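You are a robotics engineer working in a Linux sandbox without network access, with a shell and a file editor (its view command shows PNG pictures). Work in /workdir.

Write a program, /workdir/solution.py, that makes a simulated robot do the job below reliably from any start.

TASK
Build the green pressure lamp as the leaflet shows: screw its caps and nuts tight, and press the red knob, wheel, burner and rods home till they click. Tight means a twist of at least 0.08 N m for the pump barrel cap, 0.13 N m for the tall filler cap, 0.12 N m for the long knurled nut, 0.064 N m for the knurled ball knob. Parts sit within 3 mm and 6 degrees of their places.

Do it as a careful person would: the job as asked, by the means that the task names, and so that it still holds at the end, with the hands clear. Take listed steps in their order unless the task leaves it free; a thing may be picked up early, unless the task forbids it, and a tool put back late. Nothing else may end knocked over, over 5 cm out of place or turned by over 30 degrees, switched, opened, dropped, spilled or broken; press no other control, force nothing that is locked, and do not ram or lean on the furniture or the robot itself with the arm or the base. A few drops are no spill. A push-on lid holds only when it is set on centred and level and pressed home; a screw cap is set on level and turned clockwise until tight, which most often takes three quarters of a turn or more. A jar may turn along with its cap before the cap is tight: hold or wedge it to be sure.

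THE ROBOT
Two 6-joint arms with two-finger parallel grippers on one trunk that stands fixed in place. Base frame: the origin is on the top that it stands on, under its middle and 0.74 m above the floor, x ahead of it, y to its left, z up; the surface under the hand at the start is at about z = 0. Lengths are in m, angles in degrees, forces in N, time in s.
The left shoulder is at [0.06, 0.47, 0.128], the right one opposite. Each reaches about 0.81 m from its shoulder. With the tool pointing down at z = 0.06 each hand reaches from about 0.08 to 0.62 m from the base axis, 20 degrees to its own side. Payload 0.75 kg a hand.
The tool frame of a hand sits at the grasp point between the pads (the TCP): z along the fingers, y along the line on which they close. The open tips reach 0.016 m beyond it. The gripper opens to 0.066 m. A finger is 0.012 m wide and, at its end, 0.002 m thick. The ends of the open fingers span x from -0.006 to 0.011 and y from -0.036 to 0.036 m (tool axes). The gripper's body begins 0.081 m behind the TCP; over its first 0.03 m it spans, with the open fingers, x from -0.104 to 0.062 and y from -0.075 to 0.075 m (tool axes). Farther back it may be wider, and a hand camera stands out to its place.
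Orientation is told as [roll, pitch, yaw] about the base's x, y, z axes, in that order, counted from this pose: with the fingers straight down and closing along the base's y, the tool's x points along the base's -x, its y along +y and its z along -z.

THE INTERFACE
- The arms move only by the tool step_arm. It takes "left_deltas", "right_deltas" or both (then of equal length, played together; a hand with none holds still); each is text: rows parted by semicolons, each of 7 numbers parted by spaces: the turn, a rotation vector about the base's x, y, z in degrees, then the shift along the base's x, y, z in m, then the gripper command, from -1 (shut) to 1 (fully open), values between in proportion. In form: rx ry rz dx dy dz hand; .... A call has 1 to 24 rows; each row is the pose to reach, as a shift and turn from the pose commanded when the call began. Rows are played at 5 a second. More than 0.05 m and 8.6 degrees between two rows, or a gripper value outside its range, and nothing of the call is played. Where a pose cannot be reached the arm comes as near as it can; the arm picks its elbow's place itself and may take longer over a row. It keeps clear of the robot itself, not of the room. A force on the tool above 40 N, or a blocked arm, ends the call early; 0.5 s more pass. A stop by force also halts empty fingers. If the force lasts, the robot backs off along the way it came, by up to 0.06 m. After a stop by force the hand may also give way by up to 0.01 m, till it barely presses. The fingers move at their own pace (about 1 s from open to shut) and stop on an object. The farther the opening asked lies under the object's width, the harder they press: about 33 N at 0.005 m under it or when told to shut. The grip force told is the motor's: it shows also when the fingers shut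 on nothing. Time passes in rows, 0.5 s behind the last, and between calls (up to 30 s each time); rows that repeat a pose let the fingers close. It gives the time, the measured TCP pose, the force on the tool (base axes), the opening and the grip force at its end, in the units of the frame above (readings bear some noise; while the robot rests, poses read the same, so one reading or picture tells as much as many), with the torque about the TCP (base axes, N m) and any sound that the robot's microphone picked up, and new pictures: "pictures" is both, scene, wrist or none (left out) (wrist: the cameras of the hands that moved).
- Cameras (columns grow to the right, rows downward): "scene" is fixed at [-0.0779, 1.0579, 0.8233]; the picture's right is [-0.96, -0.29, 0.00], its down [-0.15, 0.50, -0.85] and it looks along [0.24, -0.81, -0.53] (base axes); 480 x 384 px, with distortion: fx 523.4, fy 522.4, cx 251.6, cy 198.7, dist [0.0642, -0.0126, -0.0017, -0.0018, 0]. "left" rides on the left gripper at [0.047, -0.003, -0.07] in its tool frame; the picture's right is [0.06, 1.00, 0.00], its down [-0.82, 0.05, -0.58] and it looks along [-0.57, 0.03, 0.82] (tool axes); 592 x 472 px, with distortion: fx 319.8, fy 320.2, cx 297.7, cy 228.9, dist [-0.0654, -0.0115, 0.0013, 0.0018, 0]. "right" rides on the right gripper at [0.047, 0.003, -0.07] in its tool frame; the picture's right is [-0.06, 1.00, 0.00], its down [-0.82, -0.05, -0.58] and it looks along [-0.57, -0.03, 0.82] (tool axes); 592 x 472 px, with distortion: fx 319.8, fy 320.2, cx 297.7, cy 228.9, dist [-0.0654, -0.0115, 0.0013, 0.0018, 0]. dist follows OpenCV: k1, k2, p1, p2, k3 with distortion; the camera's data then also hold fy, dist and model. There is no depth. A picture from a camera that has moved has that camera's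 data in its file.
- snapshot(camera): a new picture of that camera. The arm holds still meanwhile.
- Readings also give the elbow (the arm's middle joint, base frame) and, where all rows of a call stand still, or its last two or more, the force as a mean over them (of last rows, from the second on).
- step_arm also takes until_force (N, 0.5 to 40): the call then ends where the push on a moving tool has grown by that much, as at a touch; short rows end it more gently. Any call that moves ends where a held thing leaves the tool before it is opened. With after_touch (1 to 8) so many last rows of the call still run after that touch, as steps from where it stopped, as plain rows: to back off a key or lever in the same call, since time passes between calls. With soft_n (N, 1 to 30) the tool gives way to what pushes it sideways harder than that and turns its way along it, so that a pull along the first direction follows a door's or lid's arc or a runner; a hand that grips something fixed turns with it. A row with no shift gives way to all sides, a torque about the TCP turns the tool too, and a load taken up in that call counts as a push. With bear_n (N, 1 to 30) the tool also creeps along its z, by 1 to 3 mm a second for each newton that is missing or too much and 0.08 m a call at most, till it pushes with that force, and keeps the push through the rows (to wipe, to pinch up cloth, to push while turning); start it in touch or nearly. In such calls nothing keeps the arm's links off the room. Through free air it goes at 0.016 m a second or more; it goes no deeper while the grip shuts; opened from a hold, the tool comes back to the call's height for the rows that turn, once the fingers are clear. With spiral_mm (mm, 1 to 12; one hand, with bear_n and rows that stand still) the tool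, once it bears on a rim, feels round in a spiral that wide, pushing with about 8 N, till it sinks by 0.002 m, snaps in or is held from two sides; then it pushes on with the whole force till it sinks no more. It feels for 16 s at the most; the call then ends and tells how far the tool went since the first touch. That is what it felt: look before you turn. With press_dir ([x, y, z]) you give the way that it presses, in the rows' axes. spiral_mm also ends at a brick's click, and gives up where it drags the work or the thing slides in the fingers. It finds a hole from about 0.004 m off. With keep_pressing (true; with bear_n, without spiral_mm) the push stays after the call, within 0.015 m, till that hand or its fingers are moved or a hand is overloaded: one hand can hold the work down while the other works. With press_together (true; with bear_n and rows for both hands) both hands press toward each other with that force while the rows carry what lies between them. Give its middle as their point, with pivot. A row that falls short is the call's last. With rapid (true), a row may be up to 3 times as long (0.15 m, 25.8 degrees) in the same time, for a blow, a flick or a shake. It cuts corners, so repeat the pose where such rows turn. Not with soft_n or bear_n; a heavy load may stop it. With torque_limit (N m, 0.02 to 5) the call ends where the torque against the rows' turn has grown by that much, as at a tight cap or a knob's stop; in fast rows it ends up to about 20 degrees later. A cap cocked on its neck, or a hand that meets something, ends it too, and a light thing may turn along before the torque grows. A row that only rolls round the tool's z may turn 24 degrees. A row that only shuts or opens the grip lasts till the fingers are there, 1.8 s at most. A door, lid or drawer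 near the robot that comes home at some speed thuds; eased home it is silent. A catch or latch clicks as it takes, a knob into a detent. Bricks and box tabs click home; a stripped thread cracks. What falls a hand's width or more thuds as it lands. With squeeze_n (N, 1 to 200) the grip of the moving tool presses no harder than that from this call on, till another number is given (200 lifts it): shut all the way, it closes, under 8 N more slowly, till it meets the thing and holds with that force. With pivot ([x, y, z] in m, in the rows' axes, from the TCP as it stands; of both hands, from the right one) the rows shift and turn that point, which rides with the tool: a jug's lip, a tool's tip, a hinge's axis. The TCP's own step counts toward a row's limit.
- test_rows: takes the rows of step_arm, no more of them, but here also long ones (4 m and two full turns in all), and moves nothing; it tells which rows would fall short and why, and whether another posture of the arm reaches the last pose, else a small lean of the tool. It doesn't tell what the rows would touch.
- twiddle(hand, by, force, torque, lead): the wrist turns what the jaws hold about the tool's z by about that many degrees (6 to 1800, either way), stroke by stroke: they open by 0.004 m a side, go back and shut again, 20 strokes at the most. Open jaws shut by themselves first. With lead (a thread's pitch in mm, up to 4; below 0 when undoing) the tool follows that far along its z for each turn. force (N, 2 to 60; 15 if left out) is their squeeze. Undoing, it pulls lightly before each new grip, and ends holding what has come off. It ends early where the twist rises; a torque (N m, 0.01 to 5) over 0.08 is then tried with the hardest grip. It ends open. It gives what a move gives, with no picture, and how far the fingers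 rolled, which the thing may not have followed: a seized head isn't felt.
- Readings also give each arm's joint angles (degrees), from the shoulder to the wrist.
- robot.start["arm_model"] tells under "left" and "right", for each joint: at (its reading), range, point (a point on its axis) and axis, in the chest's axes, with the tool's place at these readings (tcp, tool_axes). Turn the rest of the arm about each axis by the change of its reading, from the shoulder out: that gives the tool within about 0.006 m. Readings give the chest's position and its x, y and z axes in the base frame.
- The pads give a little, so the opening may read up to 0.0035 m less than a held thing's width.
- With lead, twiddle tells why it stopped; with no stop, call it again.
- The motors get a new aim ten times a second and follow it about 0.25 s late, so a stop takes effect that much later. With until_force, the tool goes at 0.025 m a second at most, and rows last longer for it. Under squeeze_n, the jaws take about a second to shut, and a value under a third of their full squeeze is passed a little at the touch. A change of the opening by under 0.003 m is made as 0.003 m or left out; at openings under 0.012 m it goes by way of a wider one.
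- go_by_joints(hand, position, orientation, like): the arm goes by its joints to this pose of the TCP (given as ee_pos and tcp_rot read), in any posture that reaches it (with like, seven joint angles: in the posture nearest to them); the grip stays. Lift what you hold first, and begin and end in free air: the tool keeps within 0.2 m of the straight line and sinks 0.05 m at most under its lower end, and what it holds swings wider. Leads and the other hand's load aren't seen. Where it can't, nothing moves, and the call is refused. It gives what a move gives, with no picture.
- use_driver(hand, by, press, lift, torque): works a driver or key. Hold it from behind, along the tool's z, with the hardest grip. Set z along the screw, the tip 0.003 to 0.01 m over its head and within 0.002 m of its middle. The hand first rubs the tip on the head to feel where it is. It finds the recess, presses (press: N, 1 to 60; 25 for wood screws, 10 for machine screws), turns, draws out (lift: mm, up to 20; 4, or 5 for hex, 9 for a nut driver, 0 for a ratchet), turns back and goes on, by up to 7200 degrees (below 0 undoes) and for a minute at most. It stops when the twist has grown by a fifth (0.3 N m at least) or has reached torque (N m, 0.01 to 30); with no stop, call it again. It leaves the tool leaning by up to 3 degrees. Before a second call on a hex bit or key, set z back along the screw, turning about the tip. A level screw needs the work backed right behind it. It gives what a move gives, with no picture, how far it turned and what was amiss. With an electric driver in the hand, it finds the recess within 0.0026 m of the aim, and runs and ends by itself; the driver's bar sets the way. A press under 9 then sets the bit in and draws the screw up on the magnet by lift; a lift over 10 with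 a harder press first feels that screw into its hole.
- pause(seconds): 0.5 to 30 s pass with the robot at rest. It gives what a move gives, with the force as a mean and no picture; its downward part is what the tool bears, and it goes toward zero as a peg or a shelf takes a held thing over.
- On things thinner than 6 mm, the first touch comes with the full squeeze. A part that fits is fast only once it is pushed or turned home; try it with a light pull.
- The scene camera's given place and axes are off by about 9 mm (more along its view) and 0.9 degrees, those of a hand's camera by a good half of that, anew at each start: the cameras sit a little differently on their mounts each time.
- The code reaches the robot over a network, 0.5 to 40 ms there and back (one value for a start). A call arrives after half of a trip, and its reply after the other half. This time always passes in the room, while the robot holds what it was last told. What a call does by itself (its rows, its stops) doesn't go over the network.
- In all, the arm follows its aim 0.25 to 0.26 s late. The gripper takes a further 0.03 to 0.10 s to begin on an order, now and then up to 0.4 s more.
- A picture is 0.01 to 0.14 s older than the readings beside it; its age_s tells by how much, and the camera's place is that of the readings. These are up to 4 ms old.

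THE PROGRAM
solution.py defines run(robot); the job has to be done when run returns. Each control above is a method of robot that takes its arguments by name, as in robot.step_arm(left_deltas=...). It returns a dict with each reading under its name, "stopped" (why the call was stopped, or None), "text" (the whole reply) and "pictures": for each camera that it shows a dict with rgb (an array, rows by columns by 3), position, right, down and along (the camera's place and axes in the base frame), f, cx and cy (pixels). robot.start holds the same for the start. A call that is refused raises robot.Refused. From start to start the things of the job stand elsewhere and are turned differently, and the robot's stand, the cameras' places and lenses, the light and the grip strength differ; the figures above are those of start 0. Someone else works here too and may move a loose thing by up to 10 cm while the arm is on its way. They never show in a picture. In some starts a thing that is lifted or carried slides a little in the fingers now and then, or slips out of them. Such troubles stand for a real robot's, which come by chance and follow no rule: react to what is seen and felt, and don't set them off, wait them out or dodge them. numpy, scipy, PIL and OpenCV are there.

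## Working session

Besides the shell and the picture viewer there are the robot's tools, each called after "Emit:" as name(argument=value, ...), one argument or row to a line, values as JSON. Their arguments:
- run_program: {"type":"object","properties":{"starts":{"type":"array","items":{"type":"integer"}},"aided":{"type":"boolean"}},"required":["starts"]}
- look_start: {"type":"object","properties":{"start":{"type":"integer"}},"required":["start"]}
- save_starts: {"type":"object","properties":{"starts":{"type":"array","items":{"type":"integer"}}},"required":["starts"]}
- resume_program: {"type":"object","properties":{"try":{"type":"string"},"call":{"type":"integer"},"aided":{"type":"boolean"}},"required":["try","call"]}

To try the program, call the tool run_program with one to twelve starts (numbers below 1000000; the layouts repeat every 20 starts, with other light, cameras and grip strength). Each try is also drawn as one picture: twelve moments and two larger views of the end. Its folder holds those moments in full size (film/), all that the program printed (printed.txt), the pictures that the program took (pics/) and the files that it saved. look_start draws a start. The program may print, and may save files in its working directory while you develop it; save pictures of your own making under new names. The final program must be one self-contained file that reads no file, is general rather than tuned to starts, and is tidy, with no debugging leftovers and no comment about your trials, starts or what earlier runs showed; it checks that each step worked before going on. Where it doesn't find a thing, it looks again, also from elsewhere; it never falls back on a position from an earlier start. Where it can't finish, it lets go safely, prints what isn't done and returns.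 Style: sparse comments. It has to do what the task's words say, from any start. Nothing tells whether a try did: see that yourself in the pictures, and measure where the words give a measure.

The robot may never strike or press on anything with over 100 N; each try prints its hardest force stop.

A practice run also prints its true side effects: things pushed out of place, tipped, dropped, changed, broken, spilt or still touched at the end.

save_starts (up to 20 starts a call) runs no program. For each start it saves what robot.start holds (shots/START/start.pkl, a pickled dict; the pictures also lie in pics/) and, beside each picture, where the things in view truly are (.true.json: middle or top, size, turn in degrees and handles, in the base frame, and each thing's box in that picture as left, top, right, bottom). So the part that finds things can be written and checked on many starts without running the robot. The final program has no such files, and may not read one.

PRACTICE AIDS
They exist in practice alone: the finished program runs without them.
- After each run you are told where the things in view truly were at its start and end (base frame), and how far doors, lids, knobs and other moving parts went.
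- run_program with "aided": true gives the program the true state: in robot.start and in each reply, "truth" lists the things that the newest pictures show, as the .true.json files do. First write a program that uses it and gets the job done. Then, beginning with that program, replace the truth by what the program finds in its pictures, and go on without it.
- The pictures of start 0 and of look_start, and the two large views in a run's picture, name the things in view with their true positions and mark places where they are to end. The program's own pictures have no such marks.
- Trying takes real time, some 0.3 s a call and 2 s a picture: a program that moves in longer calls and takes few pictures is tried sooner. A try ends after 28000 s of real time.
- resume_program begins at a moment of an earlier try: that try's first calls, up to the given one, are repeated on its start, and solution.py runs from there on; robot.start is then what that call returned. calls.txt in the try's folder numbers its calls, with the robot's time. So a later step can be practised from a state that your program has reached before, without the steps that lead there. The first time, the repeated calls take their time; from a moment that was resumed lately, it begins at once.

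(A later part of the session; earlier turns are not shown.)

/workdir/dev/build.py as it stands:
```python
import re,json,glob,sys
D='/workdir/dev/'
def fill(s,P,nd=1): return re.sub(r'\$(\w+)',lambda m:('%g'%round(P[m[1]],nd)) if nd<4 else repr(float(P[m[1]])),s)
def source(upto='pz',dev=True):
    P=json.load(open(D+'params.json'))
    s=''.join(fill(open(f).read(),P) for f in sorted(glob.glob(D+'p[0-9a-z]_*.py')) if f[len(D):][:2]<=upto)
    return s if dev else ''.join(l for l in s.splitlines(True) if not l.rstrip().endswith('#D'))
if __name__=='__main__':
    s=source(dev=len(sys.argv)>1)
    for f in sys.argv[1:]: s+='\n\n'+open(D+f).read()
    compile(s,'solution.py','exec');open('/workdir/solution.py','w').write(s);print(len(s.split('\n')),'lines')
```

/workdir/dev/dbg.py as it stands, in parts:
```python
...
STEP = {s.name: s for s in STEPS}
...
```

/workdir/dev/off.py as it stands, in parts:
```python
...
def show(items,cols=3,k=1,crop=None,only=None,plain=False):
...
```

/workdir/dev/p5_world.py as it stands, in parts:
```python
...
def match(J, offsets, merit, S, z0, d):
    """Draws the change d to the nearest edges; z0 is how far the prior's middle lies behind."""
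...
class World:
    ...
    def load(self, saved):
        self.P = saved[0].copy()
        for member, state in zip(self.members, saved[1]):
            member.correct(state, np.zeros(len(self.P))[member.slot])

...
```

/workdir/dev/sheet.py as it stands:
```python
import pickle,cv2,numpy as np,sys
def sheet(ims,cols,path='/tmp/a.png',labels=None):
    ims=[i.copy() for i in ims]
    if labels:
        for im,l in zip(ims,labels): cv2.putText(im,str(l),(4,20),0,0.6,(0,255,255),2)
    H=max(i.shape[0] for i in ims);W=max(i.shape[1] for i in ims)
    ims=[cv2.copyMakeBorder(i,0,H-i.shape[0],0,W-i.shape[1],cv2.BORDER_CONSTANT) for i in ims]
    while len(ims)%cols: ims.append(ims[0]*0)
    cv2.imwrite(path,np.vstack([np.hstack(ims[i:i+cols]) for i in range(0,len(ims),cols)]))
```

```bash
cd /workdir/runs; cat ../dev/tw.py; ls -d 013*; for d in 013_start*; do echo == $d; grep -E "STEP (pump cap|filler cap|nut|ball)|  hold " $d/out.txt | grep -A2 -E "STEP (pump cap|filler cap|nut|ball)" | grep -v '^--' | cut -c1-75 | awk '{$1="";print}' | tr '\n' ';' | cut -c1-700; echo; done
```

```text
import sys,re,subprocess
for a in sys.argv[1:]:
    st,n=a.split(':');L=subprocess.run(['/tmp/seg',st,n],capture_output=True,text=True).stdout.split('\n');o=[];cur=[]
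    for l in L:
        if '   turn ' in l:
            m=re.search(r'turn (\w+) (\S+) (\S+) .*twist (\S+)',l)
            if float(m[2])!=0: cur.append(('!%.0f:'%float(m[3]) if m[1]=='False' else '')+'%d'%round(100*float(m[4])))
        if ' stroke ' in l:
            z=re.search(r'\(\S+ \S+ (\S+)\|',l)[1];y=re.search(r'tank \((\S+) (\S+) (\S+)\|\S+ \S+ (\S+)\)',l);o.append(' '.join(cur)+' z'+z+('T' if 'True' in l else '')+' y%.0f'%float(y[4]));cur=[]
        if 'TROUBLE' in l: o.append(l.split('TROUBLE')[1])
        if ' hold ' in l: pass
        if 'RESULT' in l: o.append(l.split('RESULT')[1][:70])
    print(a,' | '.join(o))
013_start29
013_start30
013_start31
013_start32
013_start33
013_start34
013_start35
013_start36
013_start37
013_start38
013_start39
013_start47
== 013_start29
 STEP pump cap; hold left cost 15.5 lean 10 turn 0 angle 30 [-65.36 46.55 41.93; hold right cost 3.1 lean 0 turn 135 angle 180 [ 58.39 25.41 78.; STEP filler cap; hold left cost 2.3 lean 0 turn 30 angle 180 [-59.38 33.48 63.28; hold right cost 7.6 lean 10 turn 135 angle 105 [ 59.7 40.84 51;

== 013_start30
 STEP pump cap; hold left cost 12.9 lean 20 turn 345 angle 30 [-66.19 41.95 51.; hold right cost 1.9 lean 0 turn 150 angle 180 [ 56.39 20.71 85.; STEP filler cap;

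== 013_start31
 STEP pump cap; hold left cost 17.4 lean 20 turn 315 angle 15 [-65.21 40.01 55.; hold right cost 2.2 lean 0 turn 225 angle 150 [ 57.39 21.26; STEP filler cap; hold left cost 2.4 lean 0 turn 0 angle 180 [-60.23 34.19 62.67; hold right cost 6.7 lean 0 turn 90 angle 180 [ 62.11 45.62 41.4;

== 013_start32
 STEP nut; hold left cost 6.7 lean 20 turn 30 angle 105 [-71.69 27.46 65.8; hold right cost 2.6 lean 0 turn 165 angle 180 [ 65.15 28.44 62.;

== 013_start33
 STEP pump cap; hold left cost inf lean -170 turn 0 angle 0 [nan nan nan nan nan; hold right cost 2.6 lean 0 turn 135 angle 180 [ 54.87 29.36 71.; STEP filler cap; hold left cost 6.1 lean 0 turn 45 angle 180 [-55.7 45.5 42.46; hold right cost 9.6 lean 20 turn 165 angle 45 [ 54.33 39.06 55.;

== 013_start34
 STEP nut; hold left cost 7.8 lean 40 turn 45 angle 75 [-72.46 30.84 66.92; hold right cost 1.9 lean 0 turn 180 angle 180 [ 55.55 23.11 70.; STEP ball; hold left cost 10.9 lean 50 turn 75 angle 45 [-68.61 23.06 59; hold right cost 6.8 lean 40 turn 225 angle 90 [ 39.12 11.84 6;

== 013_start35
 STEP nut; hold left cost 7.0 lean 20 turn 30 angle 90 [-72.45 29.03 63.65; hold right cost 2.4 lean 0 turn 165 angle 180 [ 62.88 27.6 64.; STEP ball; hold left cost 8.5 lean 50 turn 30 angle 60 [-70.85 9.39 78.; hold right cost 7.2 lean 40 turn 195 angle 90 [ 45.92 17.98 6;

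== 013_start36
 STEP nut; hold left cost 6.9 lean 30 turn 0 angle 90 [-72.45 21.61 78.48; hold right cost 2.5 lean 0 turn 150 angle 180 [ 63.98 28.61 62.; STEP ball; hold left cost 8.6 lean 50 turn 0 angle 60 [-70.1 11.21 75.1; hold right cost 7.4 lean 40 turn 165 angle 105 [ 45.82 20.56;

== 013_start37
 STEP nut; hold left cost 4.4 lean 40 turn 285 angle 0 [-60.52 13.88 77.64; hold right cost 3.3 lean 30 turn 90 angle 0 [ 55.09 11.04 77.8; STEP ball; hold left cost 8.6 lean 50 turn 45 angle 60 [-70.74 9.03 79.; hold right cost 7.3 lean 40 turn 210 angle 90 [ 47.47 16.51 6;

== 013_start38
 STEP nut; hold left cost 6.7 lean 20 turn 60 angle 105 [-70. 28.22 63.8; hold right cost 2.6 lean 0 turn 195 angle 180 [ 63.99 28.63 61.;

== 013_start39
 STEP nut; hold left cost 4.4 lean 40 turn 285 angle 0 [-60.24 13.13 78.3; hold right cost 3.3 lean 30 turn 75 angle 0 [ 54.93 9.22 80.32; STEP ball; hold left cost 8.5 lean 50 turn 345 angle 60 [-70.78 10.01 76; hold right cost 7.3 lean 40 turn 135 angle 90 [ 45.63 13.68 6;

== 013_start47
 STEP nut; hold left cost 9.2 lean 40 turn 15 angle 45 [-71.49 24.56 77.4; hold right cost 1.8 lean 0 turn 195 angle 180 [ 59.36 17.01 80;
```

```bash
cd /workdir/dev; R=013 python tw.py 34:ball 35:ball 36:ball 37:ball 39:ball 34:nut 35:nut 36:nut 38:nut 47:nut "29:pump cap" "30:pump cap" "31:filler cap" "33:filler cap"; R=014 python tw.py 4:nut 5:nut | cut -c1-300
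```

```text
34:ball 11 z265.1 y-0 | 11 z264.9 y-0 | 15 z264.7 y-0 | 14 z264.5 y-0 | 12 z264.2 y0 | 13 z263.9 y-0 | 14 z263.7 y-0 | 5 7 z263.5 y-0 | 8 14 z263.2 y0 | 6 12 z263.0 y-0 | 5 13 z262.7 y-0 | 2 12 z262.5 y-0 | 6 17 z262.3 y-0 | 7 12 z262.0 y-0 | 4 17 z261.7 y-0 | 6 10 z261.5 y-0 | 5 14 z261.3 y0 | 5 15 z261.0 y0 |  the ball is not tight | 2 12 z260.7 y0 | 5 16 z260.5 y0 | 4 14 z260.3 y0 | 6 13 z260.1 y0 | 7 13 z259.8 y0 | 4 19 z259.6 y0 | 27 17 18 6 13 0 16 9 17 16 14 19 16 z259.4 y-1 | !11:-14 11 31 z259.4T y0 |  ball False 612s (1.1 -0.1 259.3|0.6 0.5 -103.9) []
35:ball 13 z265.4 y-2 | 13 z265.1 y-2 | 12 z264.8 y-3 | 10 z264.7 y-3 | 15 z264.4 y-3 | 14 z264.2 y-2 | 13 z263.9 y-3 | 15 z263.6 y-3 | 3 16 z263.4 y-3 | 5 14 z263.2 y-3 | 7 10 z262.9 y-3 | 6 15 z262.6 y-4 | 6 14 z262.4 y-4 | 10 16 z262.2 y-4 | 7 16 z261.8 y-3 | 10 13 z261.6 y-4 | 8 15 z261.4 y-4 | 7 17 z261.2 y-4 |  the ball is not tight | 9 15 z261.0 y-4 | 6 12 z260.8 y-4 | 5 17 z260.5 y-5 | 6 17 z260.3 y-5 | 8 17 z260.0 y-6 | 5 26 33 z259.8T y-6 |  ball True 464s (0.7 0.3 259.8|-1.7 0.8 -76.2) []
36:ball 15 z264.9 y-0 | 16 z264.6 y-0 | 16 z264.3 y-0 | 16 z264.0 y0 | 17 z263.6 y-0 | 8 17 z263.5 y-0 | 5 17 z263.2 y-0 | -1 12 z262.9 y-0 | 8 15 z262.7 y-0 | 4 19 z262.4 y-0 | 4 19 z262.1 y-0 | 4 14 z261.7 y-0 | 4 19 z261.5 y-1 | 2 14 z261.2 y-1 | 2 20 z260.9 y-0 |  the ball is not tight | 2 13 z260.7 y-1 | 3 15 z260.4 y-0 | 1 9 z260.1 y-0 | 6 12 z260.0 y-0 | 6 13 z259.8 y-0 | 4 18 z259.6 y-0 | 8 13 z259.4 y-0 | 3 13 z259.3 y0 | 15 !43:-13 8 22 30 z259.3T y-2 |  the ball does not go on |  the ball is not where it was |  ball False 617s lost []
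37:ball  the ball is not where it was | 9 z265.5 y-2 | 12 z265.3 y-2 | 12 z265.1 y-2 | 9 z264.9 y-2 | 5 z264.6 y-2 | 10 z264.4 y-2 | 11 z264.1 y-2 | 10 z263.9 y-2 | 13 z263.6 y-2 | !14:-11 16 10 9 9 1 8 10 9 9 9 9 10 z263.5 y-2 | 5 9 z263.2 y-3 | 9 14 z262.9 y-3 | !9:-16 14 14 13 8 11 11 8 10 14 14 9 12 z262.8 y-5 | 4 12 z262.6 y-6 | 9 11 z262.5 y-6 | 1 13 z262.2 y-6 | 0 11 z262.1 y-6 | 3 17 z261.7 y-6 |  the ball is not tight | 8 10 z261.4 y-5 | 7 9 z261.3 y-5 | 7 8 z261.1 y-6 | 4 9 z260.8 y-6 | !13:-14 14 10 10 10 10 15 11 14 6 13 16 10 z260.7 y-6 | 5 11 z260.3 y-5 | !22:-8 6 8 8 8 9 9 5 9 7 4 10 7 z260.3 y-5 | 7 15 z260.2 y-5 | 10 12 z260.0 y-4 | 7 13 z259.7 y-4 | !6:-19 8 22 18 20 20 26 28 z259.8T y-4 |  ball True 598s (-1.4 -0.9 259.7|1.4 -1.1 -91.9) []
39:ball 14 z265.7 y1 | 13 z265.4 y1 | 15 z265.2 y1 | 16 z264.9 y1 | 13 z264.7 y1 | 14 z264.5 y1 | 16 z264.2 y1 | 16 z263.9 y2 | 15 z263.6 y2 | 8 11 z263.4 y2 | 2 13 z263.1 y1 | 4 17 z262.9 y1 | 7 13 z262.7 y1 | 6 12 z262.5 y1 | 1 14 z262.2 y0 | 6 14 z262.0 y0 | 2 13 z261.8 y-0 | 6 16 z261.5 y-0 |  the ball is not tight | 6 19 z260.8 y-0 | 6 12 z260.5 y-0 | 3 12 z260.2 y-0 | 6 14 z259.9 y-0 | 9 19 z259.6 y-0 | !21:-21 20 40 z259.6T y-0 |  ball True 499s (-0.4 -1.7 259.6|1.3 -1.3 -29.2) []
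34:nut 5 7 z120.0 y1 | 2 7 z119.5 y2 | 3 3 z119.0 y2 | 3 5 z118.6 y2 | -2 6 z118.2 y1 | 6 2 z118.0 y2 | 3 4 z117.1 y2 | 4 5 z116.3 y2 | !27:-11 11 16 15 18 17 15 15 18 19 11 15 18 z114.9 y2 |  the nut is not tight | !3:-17 7 18 19 13 13 13 17 20 20 20 17 19 z114.8 y2 | !12:-13 1 12 11 15 21 20 16 22 23 22 18 23 z115.0T y0 |  nut True 312s (-26.6 0.2 115.2|1.6 0.6 -78.4) []
35:nut 4 3 z119.3 y-1 | 1 3 z118.9 y-1 | 2 7 z118.5 y-0 | 4 5 z117.9 y-1 | 4 5 z117.0 y-1 | 1 8 z116.4 y-1 | 2 6 7 4 z115.9 y-1 | 5 7 4 6 z115.4 y-1 | !37:-16 2 16 16 18 18 21 19 18 19 21 18 20 z114.7T y-2 |  nut True 263s (-26.1 0.5 114.4|1.6 -0.1 -56.8) []
36:nut 6 3 z119.9 y1 | 2 4 z119.3 y1 | 4 1 z118.9 y1 | 3 8 z118.6 y1 | 1 3 z117.9 y1 | 4 -1 z117.4 y2 | 6 4 z116.8 y2 | 8 2 0 5 z116.0 y2 | 5 !81:-16 14 16 19 23 25 24 25 23 28 z116.1T y2 |  nut True 277s (-27.0 0.4 115.5|1.1 -0.6 -35.2) []
38:nut 1 2 z118.5 y-1 | 3 5 z118.5 y-1 | 4 3 z118.0 y-1 | 5 0 z117.4 y-1 | 7 4 z116.6 y-1 | 2 5 9 7 z116.4 y0 | 3 0 3 3 z115.8 y-0 | 4 6 3 15 z115.7 y0 | !30:-8 9 16 22 17 24 21 21 22 26 21 25 21 z114.5T y-1 |  nut True 268s (-26.9 0.4 114.6|0.7 0.6 -79.4) []
47:nut 2 2 z118.8 y-0 | 4 7 z118.7 y0 | 2 4 z117.7 y-0 | 3 2 z117.5 y-1 | 4 4 z116.7 y-1 | 3 5 6 2 z116.2 y-1 | 2 3 5 5 z115.5 y-2 | 3 6 4 4 z115.1 y-2 | 8 1 2 5 z114.4 y-1 |  the nut is not tight | 4 5 4 z113.5 y1 | 6 6 1 z113.2 y1 | 5 8 5 z112.9 y1 | 4 2 4 z112.6 y1 | 8 15 9 z112.1 y-1 | !2:-8 7 13 8 13 10 7 10 10 10 15 13 13 z112.4 y-2 | !3:-15 10 13 12 13 13 13 8 11 11 11 13 9 z112.3 y-3 | !13:-11 4 12 15 13 14 13 6 12 13 17 12 11 z112.4 y-3 | !26:-15 9 11 13 9 12 13 14 8 12 13 10 13 z112.7 y-3 | !2:-11 6 13 12 15 14 11 15 14 16 13 11 14 z112.5 y-5 | !17:-7 6 11 12 12 10 13 8 14 10 18 16 12 z112.4 y-5 | !3:-18 7 12 12 9 13 11 11 9 11 13 13 14 z112.2 y-6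 |  the nut is not tight |  the nut is not where it was |  nut False 603s lost []
29:pump cap 5 4 z71.3 y-0 | 5 3 z70.6 y-2 | 3 4 z69.7 y-3 | 2 8 z69.1 y-5 | 5 6 6 4 z68.3 y-4 | 4 2 7 5 z67.6 y-4 | !20:-14 1 15 14 18 13 19 16 18 16 21 19 19 z67.7T y-6 |  pump cap True 190s (0.0 -58.4 67.8|-1.0 -0.7 -59.2) []
30:pump cap 1 2 z71.8 y-1 | 5 7 z71.2 y-1 | 3 5 z70.6 y-1 | 6 3 z70.0 y-2 | 6 5 z69.3 y-3 | 2 !177:-18 3 18 40 z67.8T y-5 | !3:-17 1 16 10 15 19 20 22 z70.4T y-7 |  the pump cap is not tight | !7:-19 3 14 16 16 17 10 21 z69.8T y-8 |  the pump cap is not tight |  the pump cap does not go on |  pump cap False 425s (-6.6 -59.7 91.5|-6.6 1.2 11.4) []
31:filler cap 5 2 z73.1 y-17 | 5 4 z72.5 y-18 | 8 4 z71.8 y-18 | 9 6 z71.0 y-18 | 4 4 z70.1 y-20 | 5 3 5 6 z69.3 y-20 | !8:-18 2 18 24 21 18 18 20 21 15 20 23 21 z69.1T y-24 |  filler cap True 207s (0.0 58.1 69.1|1.0 0.7 16.6) []
33:filler cap 1 3 z72.7 y-10 | -1 1 z71.9 y-10 | 3 4 z71.3 y-10 | 5 3 z70.8 y-8 | 3 3 z70.3 y-7 | 7 2 9 2 z69.5 y-7 | !43:-12 8 20 15 18 23 24 20 27 24 27 27 31 z69.3T y-7 |  filler cap True 182s (1.9 58.8 69.5|3.5 -0.7 -59.0) []
4:nut 5 z118.6 y-2 | 2 z118.6 y-1 | 4 z118.0 y-1 | 4 z117.4 y-0 | 2 z117.1 y-0 | 2 z116.5 y0 | 3 z116.0 y0 | 4 0 1 z115.3 y0 | 5 4 7 z114.7 y0 | 3 2 3 z114.2 y-0 | 6 2 2 z113.6 y0 | 3 2 1 z113.6 y-1 | 9 12 15 z113.6 y-1 | !2:-2 8 5 10 10 9 8 12 14 11 14 15 14 10 16 12 10 10 12 13 14 13 14 15 11 13 1
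5:nut 6 z120.3 y-0 | 4 z119.8 y0 | -1 z119.5 y0 | 4 z119.0 y0 | 5 z118.6 y-0 | 2 z117.8 y-0 | 2 z117.1 y1 | 2 z116.4 y1 | 6 z116.1 y1 | 2 5 3 z115.0 y2 | 4 3 6 z114.8 y2 | 1 3 4 z114.3 y2 | 11 15 12 z113.6 y-1 | !2:-9 8 10 15 11 11 8 9 11 14 10 13 11 16 15 9 8 14 14 20 20 23 11 7 13 19 27 30 28 17 2
```

```bash
cd /workdir/runs/014_start5; python - <<'E'
import pickle
f=open('log.pkl','rb');n=0
while True:
    try: name,k,r=pickle.load(f)
    except EOFError: break
    if name in('fit','start'): continue
    n+=1
    if 306<=n<=322:
        t=[x for x in r.get('truth') or [] if 'nut' in x['name']]
        print(n,name,t, r.get('right_grip_force'), r.get('right_opening'))
E
cat /workdir/runs/013_start35/*.txt | grep -iE "nut" | tail -8 | cut -c1-400; ls /workdir/runs/013_start35
```

```text
306 step_arm [{'name': 'long knurled nut', 'centre': [0.28, -0.028, 0.139], 'size': [0.021, 0.021, 0.03], 'yaw': 120.0, 'tilt': 0, 'foot_top_z': [0.124, 0.154]}] 32.9 0.0199
307 snapshot [{'name': 'long knurled nut', 'centre': [0.28, -0.028, 0.139], 'size': [0.021, 0.021, 0.03], 'yaw': 120.0, 'tilt': 0, 'foot_top_z': [0.124, 0.154]}] None None
308 step_arm [{'name': 'long knurled nut', 'centre': [0.28, -0.029, 0.139], 'size': [0.021, 0.021, 0.03], 'yaw': 121.0, 'tilt': 0, 'foot_top_z': [0.124, 0.154]}] 33.3 0.0199
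309 snapshot [{'name': 'long knurled nut', 'centre': [0.28, -0.029, 0.139], 'size': [0.021, 0.021, 0.03], 'yaw': 121.0, 'tilt': 0, 'foot_top_z': [0.124, 0.154]}] None None
310 step_arm [{'name': 'long knurled nut', 'centre': [0.28, -0.029, 0.139], 'size': [0.021, 0.021, 0.03], 'yaw': 120.0, 'tilt': 0, 'foot_top_z': [0.124, 0.154]}] 33.4 0.0199
311 step_arm [{'name': 'long knurled nut', 'centre': [0.28, -0.029, 0.139], 'size': [0.021, 0.021, 0.03], 'yaw': 120.0, 'tilt': 0, 'foot_top_z': [0.124, 0.154]}] 32.9 0.0199
312 step_arm [{'name': 'long knurled nut', 'centre': [0.28, -0.029, 0.139], 'size': [0.021, 0.021, 0.03], 'yaw': 119.0, 'tilt': 0, 'foot_top_z': [0.124, 0.154]}] 33.1 0.0199
313 snapshot [{'name': 'long knurled nut', 'centre': [0.28, -0.029, 0.139], 'size': [0.021, 0.021, 0.03], 'yaw': 119.0, 'tilt': 0, 'foot_top_z': [0.124, 0.154]}] None None
314 step_arm [{'name': 'long knurled nut', 'centre': [0.28, -0.029, 0.139], 'size': [0.021, 0.021, 0.03], 'yaw': 118.0, 'tilt': 0, 'foot_top_z': [0.124, 0.154]}] 32.5 0.0199
315 step_arm [{'name': 'long knurled nut', 'centre': [0.28, -0.029, 0.139], 'size': [0.021, 0.021, 0.03], 'yaw': 117.0, 'tilt': 0, 'foot_top_z': [0.124, 0.154]}] 33.1 0.0199
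316 step_arm [{'name': 'long knurled nut', 'centre': [0.28, -0.029, 0.139], 'size': [0.021, 0.021, 0.03], 'yaw': 116.0, 'tilt': 0, 'foot_top_z': [0.124, 0.154]}] 32.7 0.0199
317 snapshot [{'name': 'long knurled nut', 'centre': [0.28, -0.029, 0.139], 'size': [0.021, 0.021, 0.03], 'yaw': 116.0, 'tilt': 0, 'foot_top_z': [0.124, 0.154]}] None None
318 step_arm [{'name': 'long knurled nut', 'centre': [0.28, -0.029, 0.139], 'size': [0.021, 0.021, 0.03], 'yaw': 114.0, 'tilt': 0, 'foot_top_z': [0.124, 0.154]}] 33.1 0.0199
319 step_arm [{'name': 'long knurled nut', 'centre': [0.28, -0.029, 0.139], 'size': [0.021, 0.021, 0.03], 'yaw': 113.0, 'tilt': 0, 'foot_top_z': [0.124, 0.154]}] 32.8 0.0199
320 step_arm [{'name': 'long knurled nut', 'centre': [0.28, -0.029, 0.139], 'size': [0.021, 0.021, 0.03], 'yaw': 112.0, 'tilt': 0, 'foot_top_z': [0.124, 0.154]}] 32.9 0.0199
321 snapshot [{'name': 'long knurled nut', 'centre': [0.28, -0.029, 0.139], 'size': [0.021, 0.021, 0.03], 'yaw': 112.0, 'tilt': 0, 'foot_top_z': [0.124, 0.154]}] None None
322 step_arm [{'name': 'long knurled nut', 'centre': [0.28, -0.029, 0.139], 'size': [0.021, 0.021, 0.03], 'yaw': 110.0, 'tilt': 0, 'foot_top_z': [0.124, 0.154]}] 33.3 0.0199
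518/571   fit r518 22 0.58 [951] cam 0.2 tank 0.6 plate 0.6 baffle 0.6 generator 0.7 burner 0.7 nut 0.7 collar 0.6
521/580   fit l521 22 0.64 [273] cam 2.0 tank 0.6 plate 0.6 baffle 0.6 generator 0.6 burner 0.6 nut 0.6 collar 0.6
824/853   fit r824 22 0.57 [1493] cam 0.3 tank 0.6 plate 0.6 baffle 0.6 generator 0.8 rod 1 0.9 rod 2 1.2 rod 4 0.8 burner 0.6 nut 0.8 collar 0.6
1253/1309   fit l1253 22 0.62 [566] cam 0.1 tank 0.5 plate 0.5 ring 0.5 baffle 0.5 generator 0.5 rod 2 0.5 rod 3 0.6 rod 4 0.6 hood 0.5 burner 0.5 nut 0.5 globe 0.5 collar 0.5
1285/1364   fit l1285 22 0.61 [563] cam 0.1 tank 0.6 plate 0.6 ring 0.7 baffle 0.7 rod 1 1.0 rod 2 0.6 rod 3 0.9 hood 0.7 ball 0.6 burner 0.7 nut 0.5 globe 0.7 collar 0.7
1411/1555   fit l1411 22 0.65 [661] cam 0.4 tank 0.8 plate 0.8 ring 0.8 baffle 0.8 generator 0.7 rod 1 0.8 rod 3 1.2 rod 4 1.0 hood 0.8 ball 0.8 burner 0.8 nut 0.7 globe 0.8 collar 0.8
1422/1572   fit l1422 22 0.64 [657] cam 0.2 generator 0.5 rod 3 1.0 rod 4 0.9 ball 0.5 nut 0.5
1445/1610   fit l1445 22 0.64 [656] cam 0.2 tank 0.9 plate 0.9 ring 0.9 baffle 0.9 generator 0.8 rod 1 1.2 rod 3 1.8 rod 4 1.4 hood 0.9 ball 1.0 burner 0.9 nut 0.8 globe 0.9 collar 0.9
calls.txt
ck_1048.2.pkl
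ck_1148.2.pkl
ck_115.9.pkl
ck_157.9.pkl
ck_1612.3.pkl
ck_206.8.pkl
ck_245.8.pkl
ck_35.5.pkl
ck_508.5.pkl
ck_570.8.pkl
ck_639.5.pkl
ck_727.4.pkl
ck_789.9.pkl
ck_852.6.pkl
ck_981.8.pkl
film
film.png
log.pkl
out.txt
pics
printed.txt
solution.py
```

```bash
cd /workdir/dev; cat > /tmp/yaw.py <<'E'
import pickle,sys,glob,re,numpy as np
for d in sys.argv[1:]:
    marks={}
    for l in open(d+'/out.txt'):
        m=re.match(r'(\d+)/\d+ (STEP|RESULT) (.*)',l)
        if m and m[2]=='STEP': marks[int(m[1])]=m[3]
        m=re.match(r'(\d+)/\d+ +hold right',l)
        if m: marks[int(m[1])]='^'
    f=open(d+'/log.pkl','rb');out=[];last=None
    ms=sorted(marks)
    while True:
        try: name,n,r=pickle.load(f)
        except Exception: break
        if name=='fit' and 'tank' in r['things']:
            T=r['things']['tank']
            while ms and n>ms[0]:
                if last is not None: out.append('%.0f(%.0f,%.0f) %s'%(last+(marks[ms[0]],)))
                ms.pop(0)
            last=(np.degrees(np.arctan2(T[1,0],T[0,0])),T[0,3]*1e3,T[1,3]*1e3)
    print(d[-11:],' '.join(out),'%.0f(%.0f,%.0f)'%last)
E
python /tmp/yaw.py ../runs/013_start{29,30,31,33} ../runs/014_start{0,1,2,3}; R=013 python tw.py "31:pump cap" "33:pump cap" "29:filler cap"
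```

```text
013_start29 -0(0,0) plunger 0(-0,0) pump cap 0(1,0) ^ -6(4,-3) knob -6(4,-3) ^ -6(3,-3) strainer -7(3,-3) wheel -6(3,-3) ^ -5(3,-4) filler cap -6(3,-4) ^ -7(4,5)
013_start30 -0(0,-0) plunger -0(-0,-0) pump cap -0(1,0) ^ -6(3,-0) ^ -7(0,0) ^ -8(-3,-1) knob -7(-2,-2) strainer -7(-1,-2) wheel -7(-1,-1) filler cap -8(-0,-1)
013_start31 -0(0,-0) plunger -1(-0,-1) pump cap -0(0,-0) ^ -10(3,-4) knob -10(3,-4) ^ -10(3,-4) strainer -11(3,-3) wheel -11(3,-3) ^ -14(1,-3) filler cap -18(1,-4) ^ -25(-1,-2)
013_start33 -0(0,-0) plunger -0(-0,-0) pump cap -0(1,-0) ^ -6(4,-5) knob -6(4,-5) ^ -9(3,-4) strainer -9(3,-5) wheel -9(3,-5) ^ -9(3,-5) filler cap -9(3,-5) ^ -7(-3,2)
/014_start0 -0(0,-0) plunger 0(0,0) pump cap 0(0,0) ^ -3(3,-5)
/014_start1 -0(0,-0) plunger -0(0,-0) pump cap -0(1,-0) ^ 1(3,-5)
/014_start2 -0(0,-0) strainer -0(0,-1) filler cap -0(-0,-0) ^ -9(2,-5)
/014_start3 0(0,0) strainer -0(-0,0) filler cap -1(-1,1) ^ 5(3,5)
31:pump cap 1 -2 z71.9 y-1 | 6 4 z71.2 y-3 | 3 5 z70.7 y-4 | 4 3 z69.9 y-5 | 4 2 z69.2 y-7 | 5 2 4 z68.7 y-7 | 9 6 6 z68.2 y-8 | 12 !63:-13 2 18 19 25 z68.1T y-10 |  pump cap True 194s (-0.3 -58.8 67.9|-2.7 0.2 -30.5) []
33:pump cap  the right arm was stopped | 4 3 z71.5 y-2 | 4 4 z70.6 y-2 | 4 6 z69.7 y-4 | 7 8 z69.0 y-5 | 5 7 4 5 z68.2 y-6 | 3 1 1 14 z67.5 y-5 | !5:-18 -3 15 13 14 19 14 24 z67.6T y-6 |  pump cap True 226s (-2.3 -58.4 67.9|-0.3 -1.1 -60.9) []
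29:filler cap 4 8 z73.5 y-6 | 0 4 z73.0 y-7 | 7 1 z72.3 y-7 | 3 8 z71.3 y-7 | 5 4 z70.3 y-7 | 5 6 2 9 z69.7 y-7 | !5:-16 8 16 15 19 22 22 24 29 z69.3T y-7 |  filler cap True 179s (-0.2 59.1 69.4|3.1 0.3 -15.5) []
```

```bash
cd /workdir/runs; python - <<'E'
import re,glob,numpy as np,collections
first=[];multi=collections.Counter();ex=[]
for f in glob.glob('013_start*/out.txt'):
    seq=collections.OrderedDict()
    for l in open(f):
        m=re.match(r'\d+/\d+ +fit ([lr]\d+) (\d+) (\S+) \[(\d*)',l)
        if m: seq.setdefault(m[1],[]).append((float(m[3]),m[4]))
    for k,v in seq.items():
        first.append(v[0][0]); multi[len(v)]+=1
        if len(v)>1 or v[0][0]<.44: ex.append((f[9:11],k,[a for a,b in v],v[0][1]))
first=np.array(first);print(len(first),np.histogram(first,[0,.2,.3,.365,.4,.43,.46,.5,.55,.6,.7,1]));print(multi)
for e in ex[:70]: print(*e)
E
grep -A12 "NIP 148.7" 014_start0/out.txt | cut -c1-200
```

```text
3943 (array([ 83, 151, 174, 111, 176, 215, 536, 818, 836, 754,  89]), array([0.   , 0.2  , 0.3  , 0.365, 0.4  , 0.43 , 0.46 , 0.5  , 0.55 ,
       0.6  , 0.7  , 1.   ]))
Counter({1: 3534, 6: 395, 4: 5, 2: 5, 3: 4})
31 l448 [0.32, 0.31, 0.31, 0.3, 0.3, 0.3] 932
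31 r449 [0.29, 0.29, 0.29, 0.29, 0.29, 0.29] 375
31 l451 [0.33, 0.34, 0.33, 0.32, 0.32, 0.32] 932
31 r452 [0.27, 0.28, 0.27, 0.28, 0.28, 0.28] 403
31 l456 [0.33, 0.33, 0.32, 0.31, 0.31, 0.31] 932
31 r457 [0.26, 0.25, 0.25, 0.25, 0.25, 0.25] 388
31 l461 [0.35, 0.36, 0.35, 0.35, 0.35, 0.35] 930
31 r462 [0.28, 0.29, 0.3, 0.29, 0.29, 0.3] 391
31 l660 [0.3, 0.3, 0.51] 544
47 r31 [0.41] 637
47 r119 [0.42] 1107
47 r126 [0.42] 1003
47 l161 [0.42] 432
47 l226 [0.41] 442
47 l239 [0.43] 623
47 r262 [0.42] 1147
47 r268 [0.43] 1028
47 l287 [0.43] 1086
47 l291 [0.42] 1084
47 l309 [0.41] 372
47 l319 [0.39] 697
47 l321 [0.39] 720
47 r361 [0.4] 961
47 r367 [0.41] 1006
47 l390 [0.42] 1076
47 l408 [0.42] 365
47 l418 [0.39] 719
47 l420 [0.39] 709
47 r583 [0.43] 783
47 l614 [0.4] 811
47 r615 [0.39] 888
47 l625 [0.4] 811
47 r626 [0.39] 875
47 l636 [0.4] 799
47 l647 [0.39] 781
47 r648 [0.39] 875
47 l657 [0.41] 783
47 r658 [0.38] 872
47 l670 [0.42] 771
47 l683 [0.41] 764
47 l696 [0.41] 762
47 l709 [0.4] 761
47 l716 [0.41] 777
47 l745 [0.42] 851
47 r746 [0.4] 903
47 l757 [0.4] 850
47 l769 [0.41] 856
47 l781 [0.41] 853
47 l793 [0.41] 858
47 l815 [0.43] 887
47 r816 [0.41] 882
47 l837 [0.43] 885
47 r838 [0.41] 840
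47 l859 [0.42] 873
47 r860 [0.38] 707
47 l881 [0.41] 843
47 r882 [0.31, 0.31, 0.37, 0.37, 0.37, 0.29] 741
47 l903 [0.41] 886
47 r904 [0.4] 820
47 l925 [0.4] 852
47 r926 [0.28, 0.28, 0.27, 0.27, 0.27, 0.37] 726
47 l947 [0.41] 886
47 r948 [0.34, 0.34, 0.41, 0.41, 0.41, 0.41] 805
47 l954 [0.42] 895
47 r967 [0.38] 839
47 r969 [0.36, 0.36, 0.35, 0.35, 0.35, 0.35] 830
47 l979 [0.16, 0.16, 0.16, 0.15, 0.15, 0.16] 662
47 r980 [0.26, 0.26, 0.25, 0.24, 0.24, 0.24] 779
47 l982 [0.13, 0.15, 0.15, 0.15, 0.15, 0.15] 662
47 r983 [0.33, 0.33, 0.32, 0.31, 0.31, 0.31] 938
256/274 NIP 148.7 147.5 twist 0.31 [-11.6 -13.4   4.1] {' cap': ([0.308, -0.082, 0.087], -110.0, 0)}
257/276    >> step_arm stopped in row 1 (right hand): the held thing left the tool; the commanded pose is now the measured one stopped in row 1 (right hand): the held thing left the tool; the commande
259/277   fit l259 22 0.38 [1058] cam 0.2 
260/277   fit r260 22 0.33 [983] cam 0.0 
260/277   fit r260 22 0.33 [983] cam 0.0 
260/277   fit r260 22 0.32 [983] cam 0.0 
260/277   fit r260 22 0.33 [983] cam 0.0 
260/277   fit r260 22 0.33 [983] cam 0.0 
260/277   fit r260 22 0.33 [983] cam 0.0 
260/277   fit l259r260 ['pump cap'] 0.16 [50, 132] cam 0.0 pump cap 0.5
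260/277   fit l259r260 ['pump cap'] 0.16 [50, 132] cam 0.0 pump cap 0.7
260/277   fit l259r260 ['pump cap'] 0.19 [49, 120] cam 0.0 pump cap 3.1
260/277    observe pump cap False (0.1 -63.5 80.5|-1.1 2.7 146.3) local (0.2 -58.5 68.2|-1.3 2.4 149.1)
```

```bash
cd /workdir/runs; python - <<'E'
import re,glob,numpy as np,collections
for f in sorted(glob.glob('013_start*/out.txt')):
    seq=collections.OrderedDict();step='survey';st={}
    for l in open(f):
        m=re.match(r'\d+/\d+ STEP (.*)',l)
        if m: step=m[1]
        m=re.match(r'\d+/\d+ +fit ([lr]\d+) (\d+) (\S+) \[(\d*)',l)
        if m: seq.setdefault(m[1],[]).append((float(m[3]),m[4]));st[m[1]]=step
    c=collections.OrderedDict()
    for k,v in seq.items():
        e=c.setdefault(st[k],[0,0,[]]);e[1]+=1;e[0]+=len(v)==6;e[2].append(v[0][0])
    print(f[9:11],' '.join('%s %d/%d(%.2f)'%(k,a,b,np.median(s)) for k,(a,b,s) in c.items()))
E
```

```text
29 survey 0/11(0.64) plunger 0/12(0.64) pump cap 0/32(0.56) knob 0/16(0.59) strainer 0/12(0.60) wheel 0/16(0.54) filler cap 0/30(0.54)
30 survey 0/11(0.64) plunger 0/12(0.62) pump cap 40/94(0.38) knob 14/114(0.54) strainer 9/37(0.48) wheel 48/61(0.29) filler cap 36/55(0.30)
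31 survey 0/11(0.63) plunger 0/12(0.66) pump cap 0/36(0.56) knob 0/16(0.60) strainer 0/12(0.65) wheel 8/28(0.54) filler cap 0/34(0.57)
32 survey 0/11(0.63) collar 0/16(0.60) plate 0/12(0.55) baffle 0/12(0.53) generator 0/12(0.60) nut 0/61(0.52) burner 0/18(0.56) rod 1 0/18(0.54) rod 2 0/22(0.56)
33 survey 0/11(0.62) plunger 0/12(0.67) pump cap 0/39(0.55) knob 0/24(0.53) strainer 0/12(0.62) wheel 0/18(0.54) filler cap 0/32(0.54)
34 survey 0/11(0.60) collar 0/16(0.59) plate 0/12(0.61) baffle 0/12(0.52) generator 0/12(0.58) nut 0/56(0.52) burner 0/18(0.57) rod 1 0/32(0.56) rod 2 0/32(0.56) rod 3 0/18(0.55) rod 4 0/22(0.53) globe 0/20(0.53) ring 1/16(0.48) hood 3/16(0.43) ball 12/102(0.50)
35 survey 0/11(0.62) collar 0/16(0.60) plate 0/12(0.55) baffle 0/12(0.51) generator 0/12(0.59) nut 0/44(0.55) burner 0/16(0.54) rod 1 0/18(0.56) rod 2 0/22(0.53) rod 3 0/18(0.53) rod 4 0/18(0.56) globe 10/26(0.40) ring 0/16(0.54) hood 6/20(0.46) ball 0/70(0.62)
36 survey 0/11(0.63) collar 0/16(0.60) plate 0/12(0.54) baffle 0/12(0.50) generator 0/14(0.62) nut 0/56(0.54) burner 0/16(0.58) rod 1 0/18(0.54) rod 2 0/22(0.54) rod 3 0/18(0.54) rod 4 0/18(0.54) globe 7/20(0.42) ring 22/114(0.51) hood 24/54(0.40) ball 16/94(0.46)
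37 survey 0/11(0.62) collar 0/16(0.63) plate 0/12(0.57) baffle 0/28(0.56) generator 0/12(0.59) nut 1/68(0.50) burner 0/16(0.53) rod 1 6/51(0.52) rod 2 8/34(0.48) rod 3 2/42(0.48) rod 4 0/54(0.51) globe 9/20(0.38) ring 0/16(0.53) hood 5/16(0.45) ball 4/86(0.54)
38 survey 0/11(0.64) collar 0/16(0.62) plate 0/12(0.56) baffle 0/12(0.58) generator 0/12(0.60) nut 0/44(0.56) burner 0/34(0.59) rod 1 0/18(0.53) rod 2 0/54(0.56)
39 survey 0/11(0.59) collar 0/16(0.57) plate 0/12(0.54) baffle 0/12(0.48) generator 0/12(0.57) nut 7/46(0.56) burner 0/18(0.52) rod 1 11/43(0.45) rod 2 8/74(0.49) rod 3 4/60(0.47) rod 4 0/62(0.49) globe 3/22(0.42) ring 21/114(0.49) hood 13/24(0.35) ball 0/70(0.56)
47 survey 0/11(0.63) collar 0/10(0.57) plate 0/59(0.55) baffle 0/110(0.54) generator 0/12(0.49) nut 18/98(0.42) burner 17/124(0.43) rod 1 1/11(0.49) rod 2 1/4(0.50)
```

```bash
cd /workdir/dev; cat off.py; cd ../runs; python - <<'E'
import re,glob,numpy as np,collections
for f in ['013_start35/out.txt','013_start37/out.txt','013_start31/out.txt']:
    seq=collections.OrderedDict();step='survey';st={}
    for l in open(f):
        m=re.match(r'\d+/\d+ STEP (.*)',l)
        if m: step=m[1]
        m=re.match(r'\d+/\d+ +fit ([lr]\d+) (\d+) (\S+) \[(\d*)',l)
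        if m: seq.setdefault(m[1],[]).append((float(m[3]),m[4]));st[m[1]]=step
    print(f,' '.join('%s:%s:%.2f/%s'%(st[k],k,v[0][0],v[0][1]) for k,v in seq.items() if len(v)==6))
E
```

```text
import pickle,json,sys,os,time,glob
sys.path.insert(0,'/workdir/dev')
import build
say=lambda *a:None
def pose(T): return '(%.1f %.1f %.1f|%.1f %.1f %.1f)' % (*T[:3, 3] / MM, *rotvec(T[:3, :3]) / DEG)
exec(build.source())
from sheet import sheet
if os.path.exists('/tmp/a.png'): os.remove('/tmp/a.png')
np.set_printoptions(precision=2,suppress=True,linewidth=200)
class Fake:
    class Refused(Exception): pass
    def __init__(s,start): s.start=start;s.now=start
    def step_arm(s,**k): return s.now
    def snapshot(s,camera): return s.now
def draw(view,E,k=1,crop=None,col=(255,0,255),gam=.8):
    im=(255*(view.rgb[:,:,::-1].clip(0,255)/255)**gam).astype(np.uint8)
    im=cv2.resize(im,None,fx=k,fy=k,interpolation=cv2.INTER_CUBIC)
    if E is not None:
        u,v=view.pixels(E.uv)
        for a,b in zip((u+.5)*k-.5,(v+.5)*k-.5): cv2.circle(im,(int(a*16),int(b*16)),int(11 if k<3 else 18),col,-1,cv2.LINE_AA,4)
    if crop is not None:
        c=np.array(view.pixels(view.project(np.array([crop[0]]))))[:,0]*k; h=crop[1]
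        im=cv2.getRectSubPix(im,(2*h,2*h),(float(c[0]),float(c[1])))
    return im[::-1,::-1]
NAMES={'leather-cupped plunger':'plunger','fuel strainer':'strainer','perforated collar':'collar','burner plate':'plate','brass heat baffle':'baffle','straight generator':'generator','clean glass globe':'globe','frame top ring':'ring','green enamel hood':'hood','pump barrel cap':'pump cap','red pump knob':'knob','tall filler cap':'filler cap','black valve handwheel':'wheel','long knurled nut':'nut','twin-mantle burner':'burner','frame rod':'rod'}
def truth_of(st):
    o={}
    for f in glob.glob(f'/workdir/shots/{st%20}/pics/*.true.json'):
        j=json.load(open(f))
        for t in (j if isinstance(j,list) else j.get('things',j.get('truth'))): o[NAMES.get(t['name'],t['name'])]=t
    return o
def origin(tr): return np.array([tr['plate']['centre'][0]-.110,tr['plate']['centre'][1]-.175,0])
def load_log(run):
    d=glob.glob(f'/workdir/runs/{run}')[0];f=open(d+'/log.pkl','rb');L=[]
    try:
        while 1: L.append(pickle.load(f))
    except (EOFError,pickle.UnpicklingError): pass
    calls={};fits={};n=0
    for a,b,c in L:
        if a=='start': calls[0]=('start',{},c)
        elif a=='fit': fits.setdefault(b,[]).append(c)
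        elif a!='note' and not isinstance(c,str): n+=1;calls[n]=(a,b,c)
    return d,calls,fits
def pic(d,calls,n,cam=None):
    P=calls[n][2]['pictures'];cam=cam or list(P)[0]
    k=sum(cam in calls[i][2]['pictures'] for i in range(n))
    F=sorted(glob.glob(f'{d}/pics/*_{cam}.png'),key=lambda f:int(os.path.basename(f).split('_')[0]))
    return {**P[cam],'rgb':cv2.imread(F[k])[:,:,::-1]}
def logged_view(d,calls,fits,n,k=-1):
    f=fits[n][k];v=View(pic(d,calls,n),f['T'],(4.78,.235,-.415));v.n=n;v.side=f['side']
    v.things={m:Thing(m,SHAPES[m.rstrip(' 1234')],T) for m,T in f['things'].items()}
    v.fingers=[Thing('finger',FINGERS[s],T@frame(s*Y*o/2)) for T,o in f['hand'].values() for s in(-1,1)]
    v.scene=[*v.things.values(),*v.fingers];v.fitted=f['fitted'];return v
def show(items,cols=3,k=1,crop=None,only=None,plain=False):
    ims=[];lab=[]
    for run,ns in items:
        d,calls,fits=load_log(run)
        for n in ns:
            if n in fits:
                v=logged_view(d,calls,fits,n);th=[t for t in v.scene if only is None or t.name in only]
                c=None if crop is None else ((apply(v.things[crop[0]].T,np.array(crop[1])*MM) if isinstance(crop[0],str) else np.array(crop[1])*MM),crop[2])
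                if plain: ims.append(draw(v,None,k,c));lab.append(n)
                ims.append(draw(v,Edges(v,th,v.scene,4),k,c))
            else: ims.append(pic(d,calls,n)['rgb'][::-1,::-1,::-1])
            lab.append(f'{run[-3:]} {n}')
    sheet(ims,cols,labels=lab)
class Replay:
    class Refused(Exception): pass
    def __init__(s,run):
        s.d,s.calls,s.fits=load_log(run);s.n=0;s.start=s.calls[0][2]
    def next_view(s,w):
        while s.n+1 in s.calls:
            a,k,r=s.calls[s.n+1]
            if a=='snapshot':
                v=w.snap(w.left if k['camera']=='left' else w.right);v.n=s.n;return v
            w.call('step_arm')
    def step_arm(s,**k): s.n+=1;return s.calls[s.n][2]
    def snapshot(s,camera): s.n+=1;return {'pictures':{camera:pic(s.d,s.calls,s.n)}}
def joint_log(run,side,n0,n1):
    d,calls,fits=load_log(run)
    rb=Fake(calls[0][2]);w=World(rb);a=getattr(w,side);cmd=None;D=[]
    for n in range(1,n1+1):
        name,k,r=calls[n]
        if name=='snapshot': continue
        if name=='go_by_joints' and k['hand']==side: cmd=shifted(read_pose(k['position'],k['orientation']),-a.shoulder)
        elif k.get(side+'_deltas') and cmd is not None:
            R=np.array(k[side+'_deltas'].split(';')[-1].split(),float);cmd=nudge(cmd,np.r_[R[3:6],R[:3]*DEG])
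        else: continue
        a.read(r)
        if cmd is not None and n>=n0:
            T,J=jacobian(a.q);D.append(np.r_[n,(angles(cmd)-a.q)/DEG,J.T@np.r_[a.force,a.moment],a.force,a.reading[2,3]*1e3,a.q/DEG,r[side+'_grip_force']])
    return np.array(D)
def snaps(run,a,b,side=None):
    d,calls,fits=load_log(run)
    return [n for n in calls if a<=n<=b and calls[n][0]=='snapshot' and (side is None or calls[n][1]['camera'][0]==side)]
013_start35/out.txt globe:r830:0.35/533 globe:r875:0.32/150 globe:r880:0.29/134 globe:r885:0.28/161 globe:r903:0.30/389 globe:r909:0.27/384 globe:l934:0.30/791 globe:l940:0.32/788 globe:r941:0.33/719 globe:l955:0.34/817 hood:r1068:0.00/5 hood:r1072:0.00/ hood:r1077:0.00/ hood:r1081:0.00/ hood:r1096:0.00/ hood:r1101:0.00/
013_start37/out.txt nut:r511:0.36/1156 rod 1:r730:0.36/763 rod 1:r735:0.36/805 rod 1:l820:0.33/1115 rod 1:r821:0.34/770 rod 1:l825:0.35/1131 rod 1:r840:0.35/1024 rod 2:r861:0.36/1604 rod 2:r865:0.36/1557 rod 2:l914:0.35/1358 rod 2:l919:0.33/1346 rod 2:l924:0.33/1343 rod 2:l957:0.36/1387 rod 2:l962:0.34/1388 rod 2:l967:0.33/1388 rod 3:r1067:0.35/938 rod 3:l1068:0.32/1235 globe:r1402:0.35/305 globe:r1407:0.28/344 globe:r1425:0.29/485 globe:r1433:0.29/470 globe:l1454:0.29/817 globe:r1455:0.25/531 globe:l1461:0.31/812 globe:r1462:0.23/513 globe:l1478:0.33/826 hood:r1577:0.00/ hood:r1582:0.00/ hood:r1587:0.00/ hood:r1604:0.00/ hood:r1610:0.00/ ball:r1630:0.10/83 ball:r1634:0.34/1190 ball:r1640:0.00/6 ball:r1659:0.00/
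013_start31/out.txt wheel:l448:0.32/932 wheel:r449:0.29/375 wheel:l451:0.33/932 wheel:r452:0.27/403 wheel:l456:0.33/932 wheel:r457:0.26/388 wheel:l461:0.35/930 wheel:r462:0.28/391
```

```bash
cd /workdir/dev; cat > /tmp/v.py <<'E'
from off import *
show([('013_start35',[903,934,940]),('013_start37',[1454,914]),('013_start31',[448])],3)
E
OMP_NUM_THREADS=1 PYTHONPATH=$PYTHONPATH:. python /tmp/v.py; grep -vE "creep|fit [lr][0-9]+ 2" ../runs/013_start31/out.txt | awk -F/ '$1>=425 && $1<=480' | cut -c1-220
```

```text
425/452      press 15 [ 0.57 -0.09 -0.9 ] [-2.3 -0.9 21.2] [-0.03  1.45  0.94 -0.51 -0.38 -0.04] []
426/453    >> step_arm None heard: snap
426/453      press 18 [ 0.21 -0.16 -1.76] [ 1.4  6.9 27.9] [-0.09  1.75  1.01 -0.56 -0.45 -0.11] ['heard: snap']
431/455   fit l430r431 ['wheel'] 0.51 [41, 57] cam 0.0 wheel 0.5
431/455   fit l430r431 ['wheel'] 0.52 [41, 57] cam 0.0 wheel 0.6
431/455   fit l430r431 ['wheel'] 0.52 [41, 57] cam 0.0 wheel 0.7
431/455    observe wheel True (-53.5 11.6 89.7|-6.6 4.2 -42.0) local (-58.0 -0.5 77.3|-6.8 3.3 -29.6)
431/455   plan wheel right to tank (-58.0 0.0 78.0|0.0 0.0 0.0) cost 2.2 = 1.3 + 0.9 lean 10 turn 195>165 [ 63.  28.  73.  11.  77. -97.] total 2.2
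431/455   watch 54 best 3.38 own 0.06 far 0.25
434/460   fit r434 ['wheel'] 0.52 [58] cam 0.0 
434/460   fit r434 ['wheel'] 0.52 [58] cam 0.0 
434/460   fit r434 ['wheel'] 0.53 [58] cam 0.0 wheel 0.6
436/461   fit r436 ['wheel'] 0.41 [59] cam 0.0 
436/461   fit r436 ['wheel'] 0.41 [59] cam 0.0 
436/461   fit r436 ['wheel'] 0.41 [59] cam 0.0 
445/468    at grasp (0.5 0.4 2.6|0.4 0.8 0.1)
446/469    gripped opening 29.3 [ 0.8  3.8 -0.3]
449/471   fit l448 ['finger', 'finger'] 0.43 [56] cam 0.0 
449/471   fit l448r449 ['wheel'] 0.39 [30, 71] cam 0.0 wheel 1.0
449/471   fit l448r449 ['wheel'] 0.40 [30, 72] cam 0.0 wheel 1.4
449/471   fit l448r449 ['wheel'] 0.33 [28, 92] cam 0.0 wheel 9.6
449/471    observe wheel True (-52.4 13.2 120.4|-6.2 5.1 -42.3) local (2.6 -0.1 17.3|-178.0 -23.2 12.0)
452/473   fit l451 ['finger', 'finger'] 0.44 [76] cam 0.0 
452/473   fit l451r452 ['wheel'] 0.47 [30, 68] cam 0.1 wheel 0.9
452/473   fit l451r452 ['wheel'] 0.48 [30, 68] cam 0.1 wheel 1.3
452/473   fit l451r452 ['wheel'] 0.50 [31, 72] cam 0.0 wheel 2.6
452/473    observe wheel True (-57.7 13.0 111.0|-0.6 2.5 -42.6) local (2.3 -0.2 18.1|178.2 23.3 -9.0)
457/476   fit l456 ['finger', 'finger'] 0.35 [77] cam 0.0 
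457/476   fit l456r457 ['wheel'] 0.48 [30, 68] cam 0.0 
457/476   fit l456r457 ['wheel'] 0.50 [30, 68] cam 0.0 
457/476   fit l456r457 ['wheel'] 0.49 [30, 68] cam 0.0 wheel 0.7
457/476    observe wheel True (-54.2 11.4 104.4|0.2 1.4 -42.2) local (2.3 -0.2 18.3|178.0 23.2 -6.9)
462/480   fit l461 ['finger', 'finger'] 0.47 [56] cam 0.1 
462/480   fit l461r462 ['wheel'] 0.52 [31, 64] cam 0.0 
462/480   fit l461r462 ['wheel'] 0.53 [31, 64] cam 0.0 
462/480   fit l461r462 ['wheel'] 0.53 [31, 64] cam 0.0 
462/480    observe wheel True (-53.0 13.1 101.4|-0.4 1.3 -42.0) local (2.4 -0.2 18.2|178.1 23.2 -4.7)
466/484    gate 0 (-53.6 12.2 98.3|-1.0 0.0 -42.1) off [-0.16  0.37  1.88]
474/490    down (-54.4 13.5 88.8|-2.2 -0.1 -41.9) short -1.6 [-5.4  8.  11.3]
479/493   fit l478r479 ['wheel'] 0.50 [38, 69] cam 0.0 wheel 1.8
479/493   fit l478r479 ['wheel'] 0.52 [38, 69] cam 0.0 wheel 1.9
479/493   fit l478r479 ['wheel'] 0.51 [38, 69] cam 0.0 wheel 1.9
479/493    observe wheel True (-53.8 14.0 88.6|-1.4 -0.0 -43.8) local (-57.8 2.7 76.2|-1.2 -0.3 -29.7)
479/493 RESULT wheel True 102s (-57.8 2.7 76.2|-1.2 -0.3 -29.7) ['heard: snap']
479/493 CHECKPOINT wheel
479/493 STEP filler cap
479/493   plan filler cap right to tank (0.0 58.0 74.0|0.0 0.0 0.0) cost 2.1 = 0.8 + 1.3 lean 20 turn 90>105 [ 58.  30.  71.  13.  61. -42.] total 2.1
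479/493   watch 51 best 2.02 own 0.03 far 0.19
```

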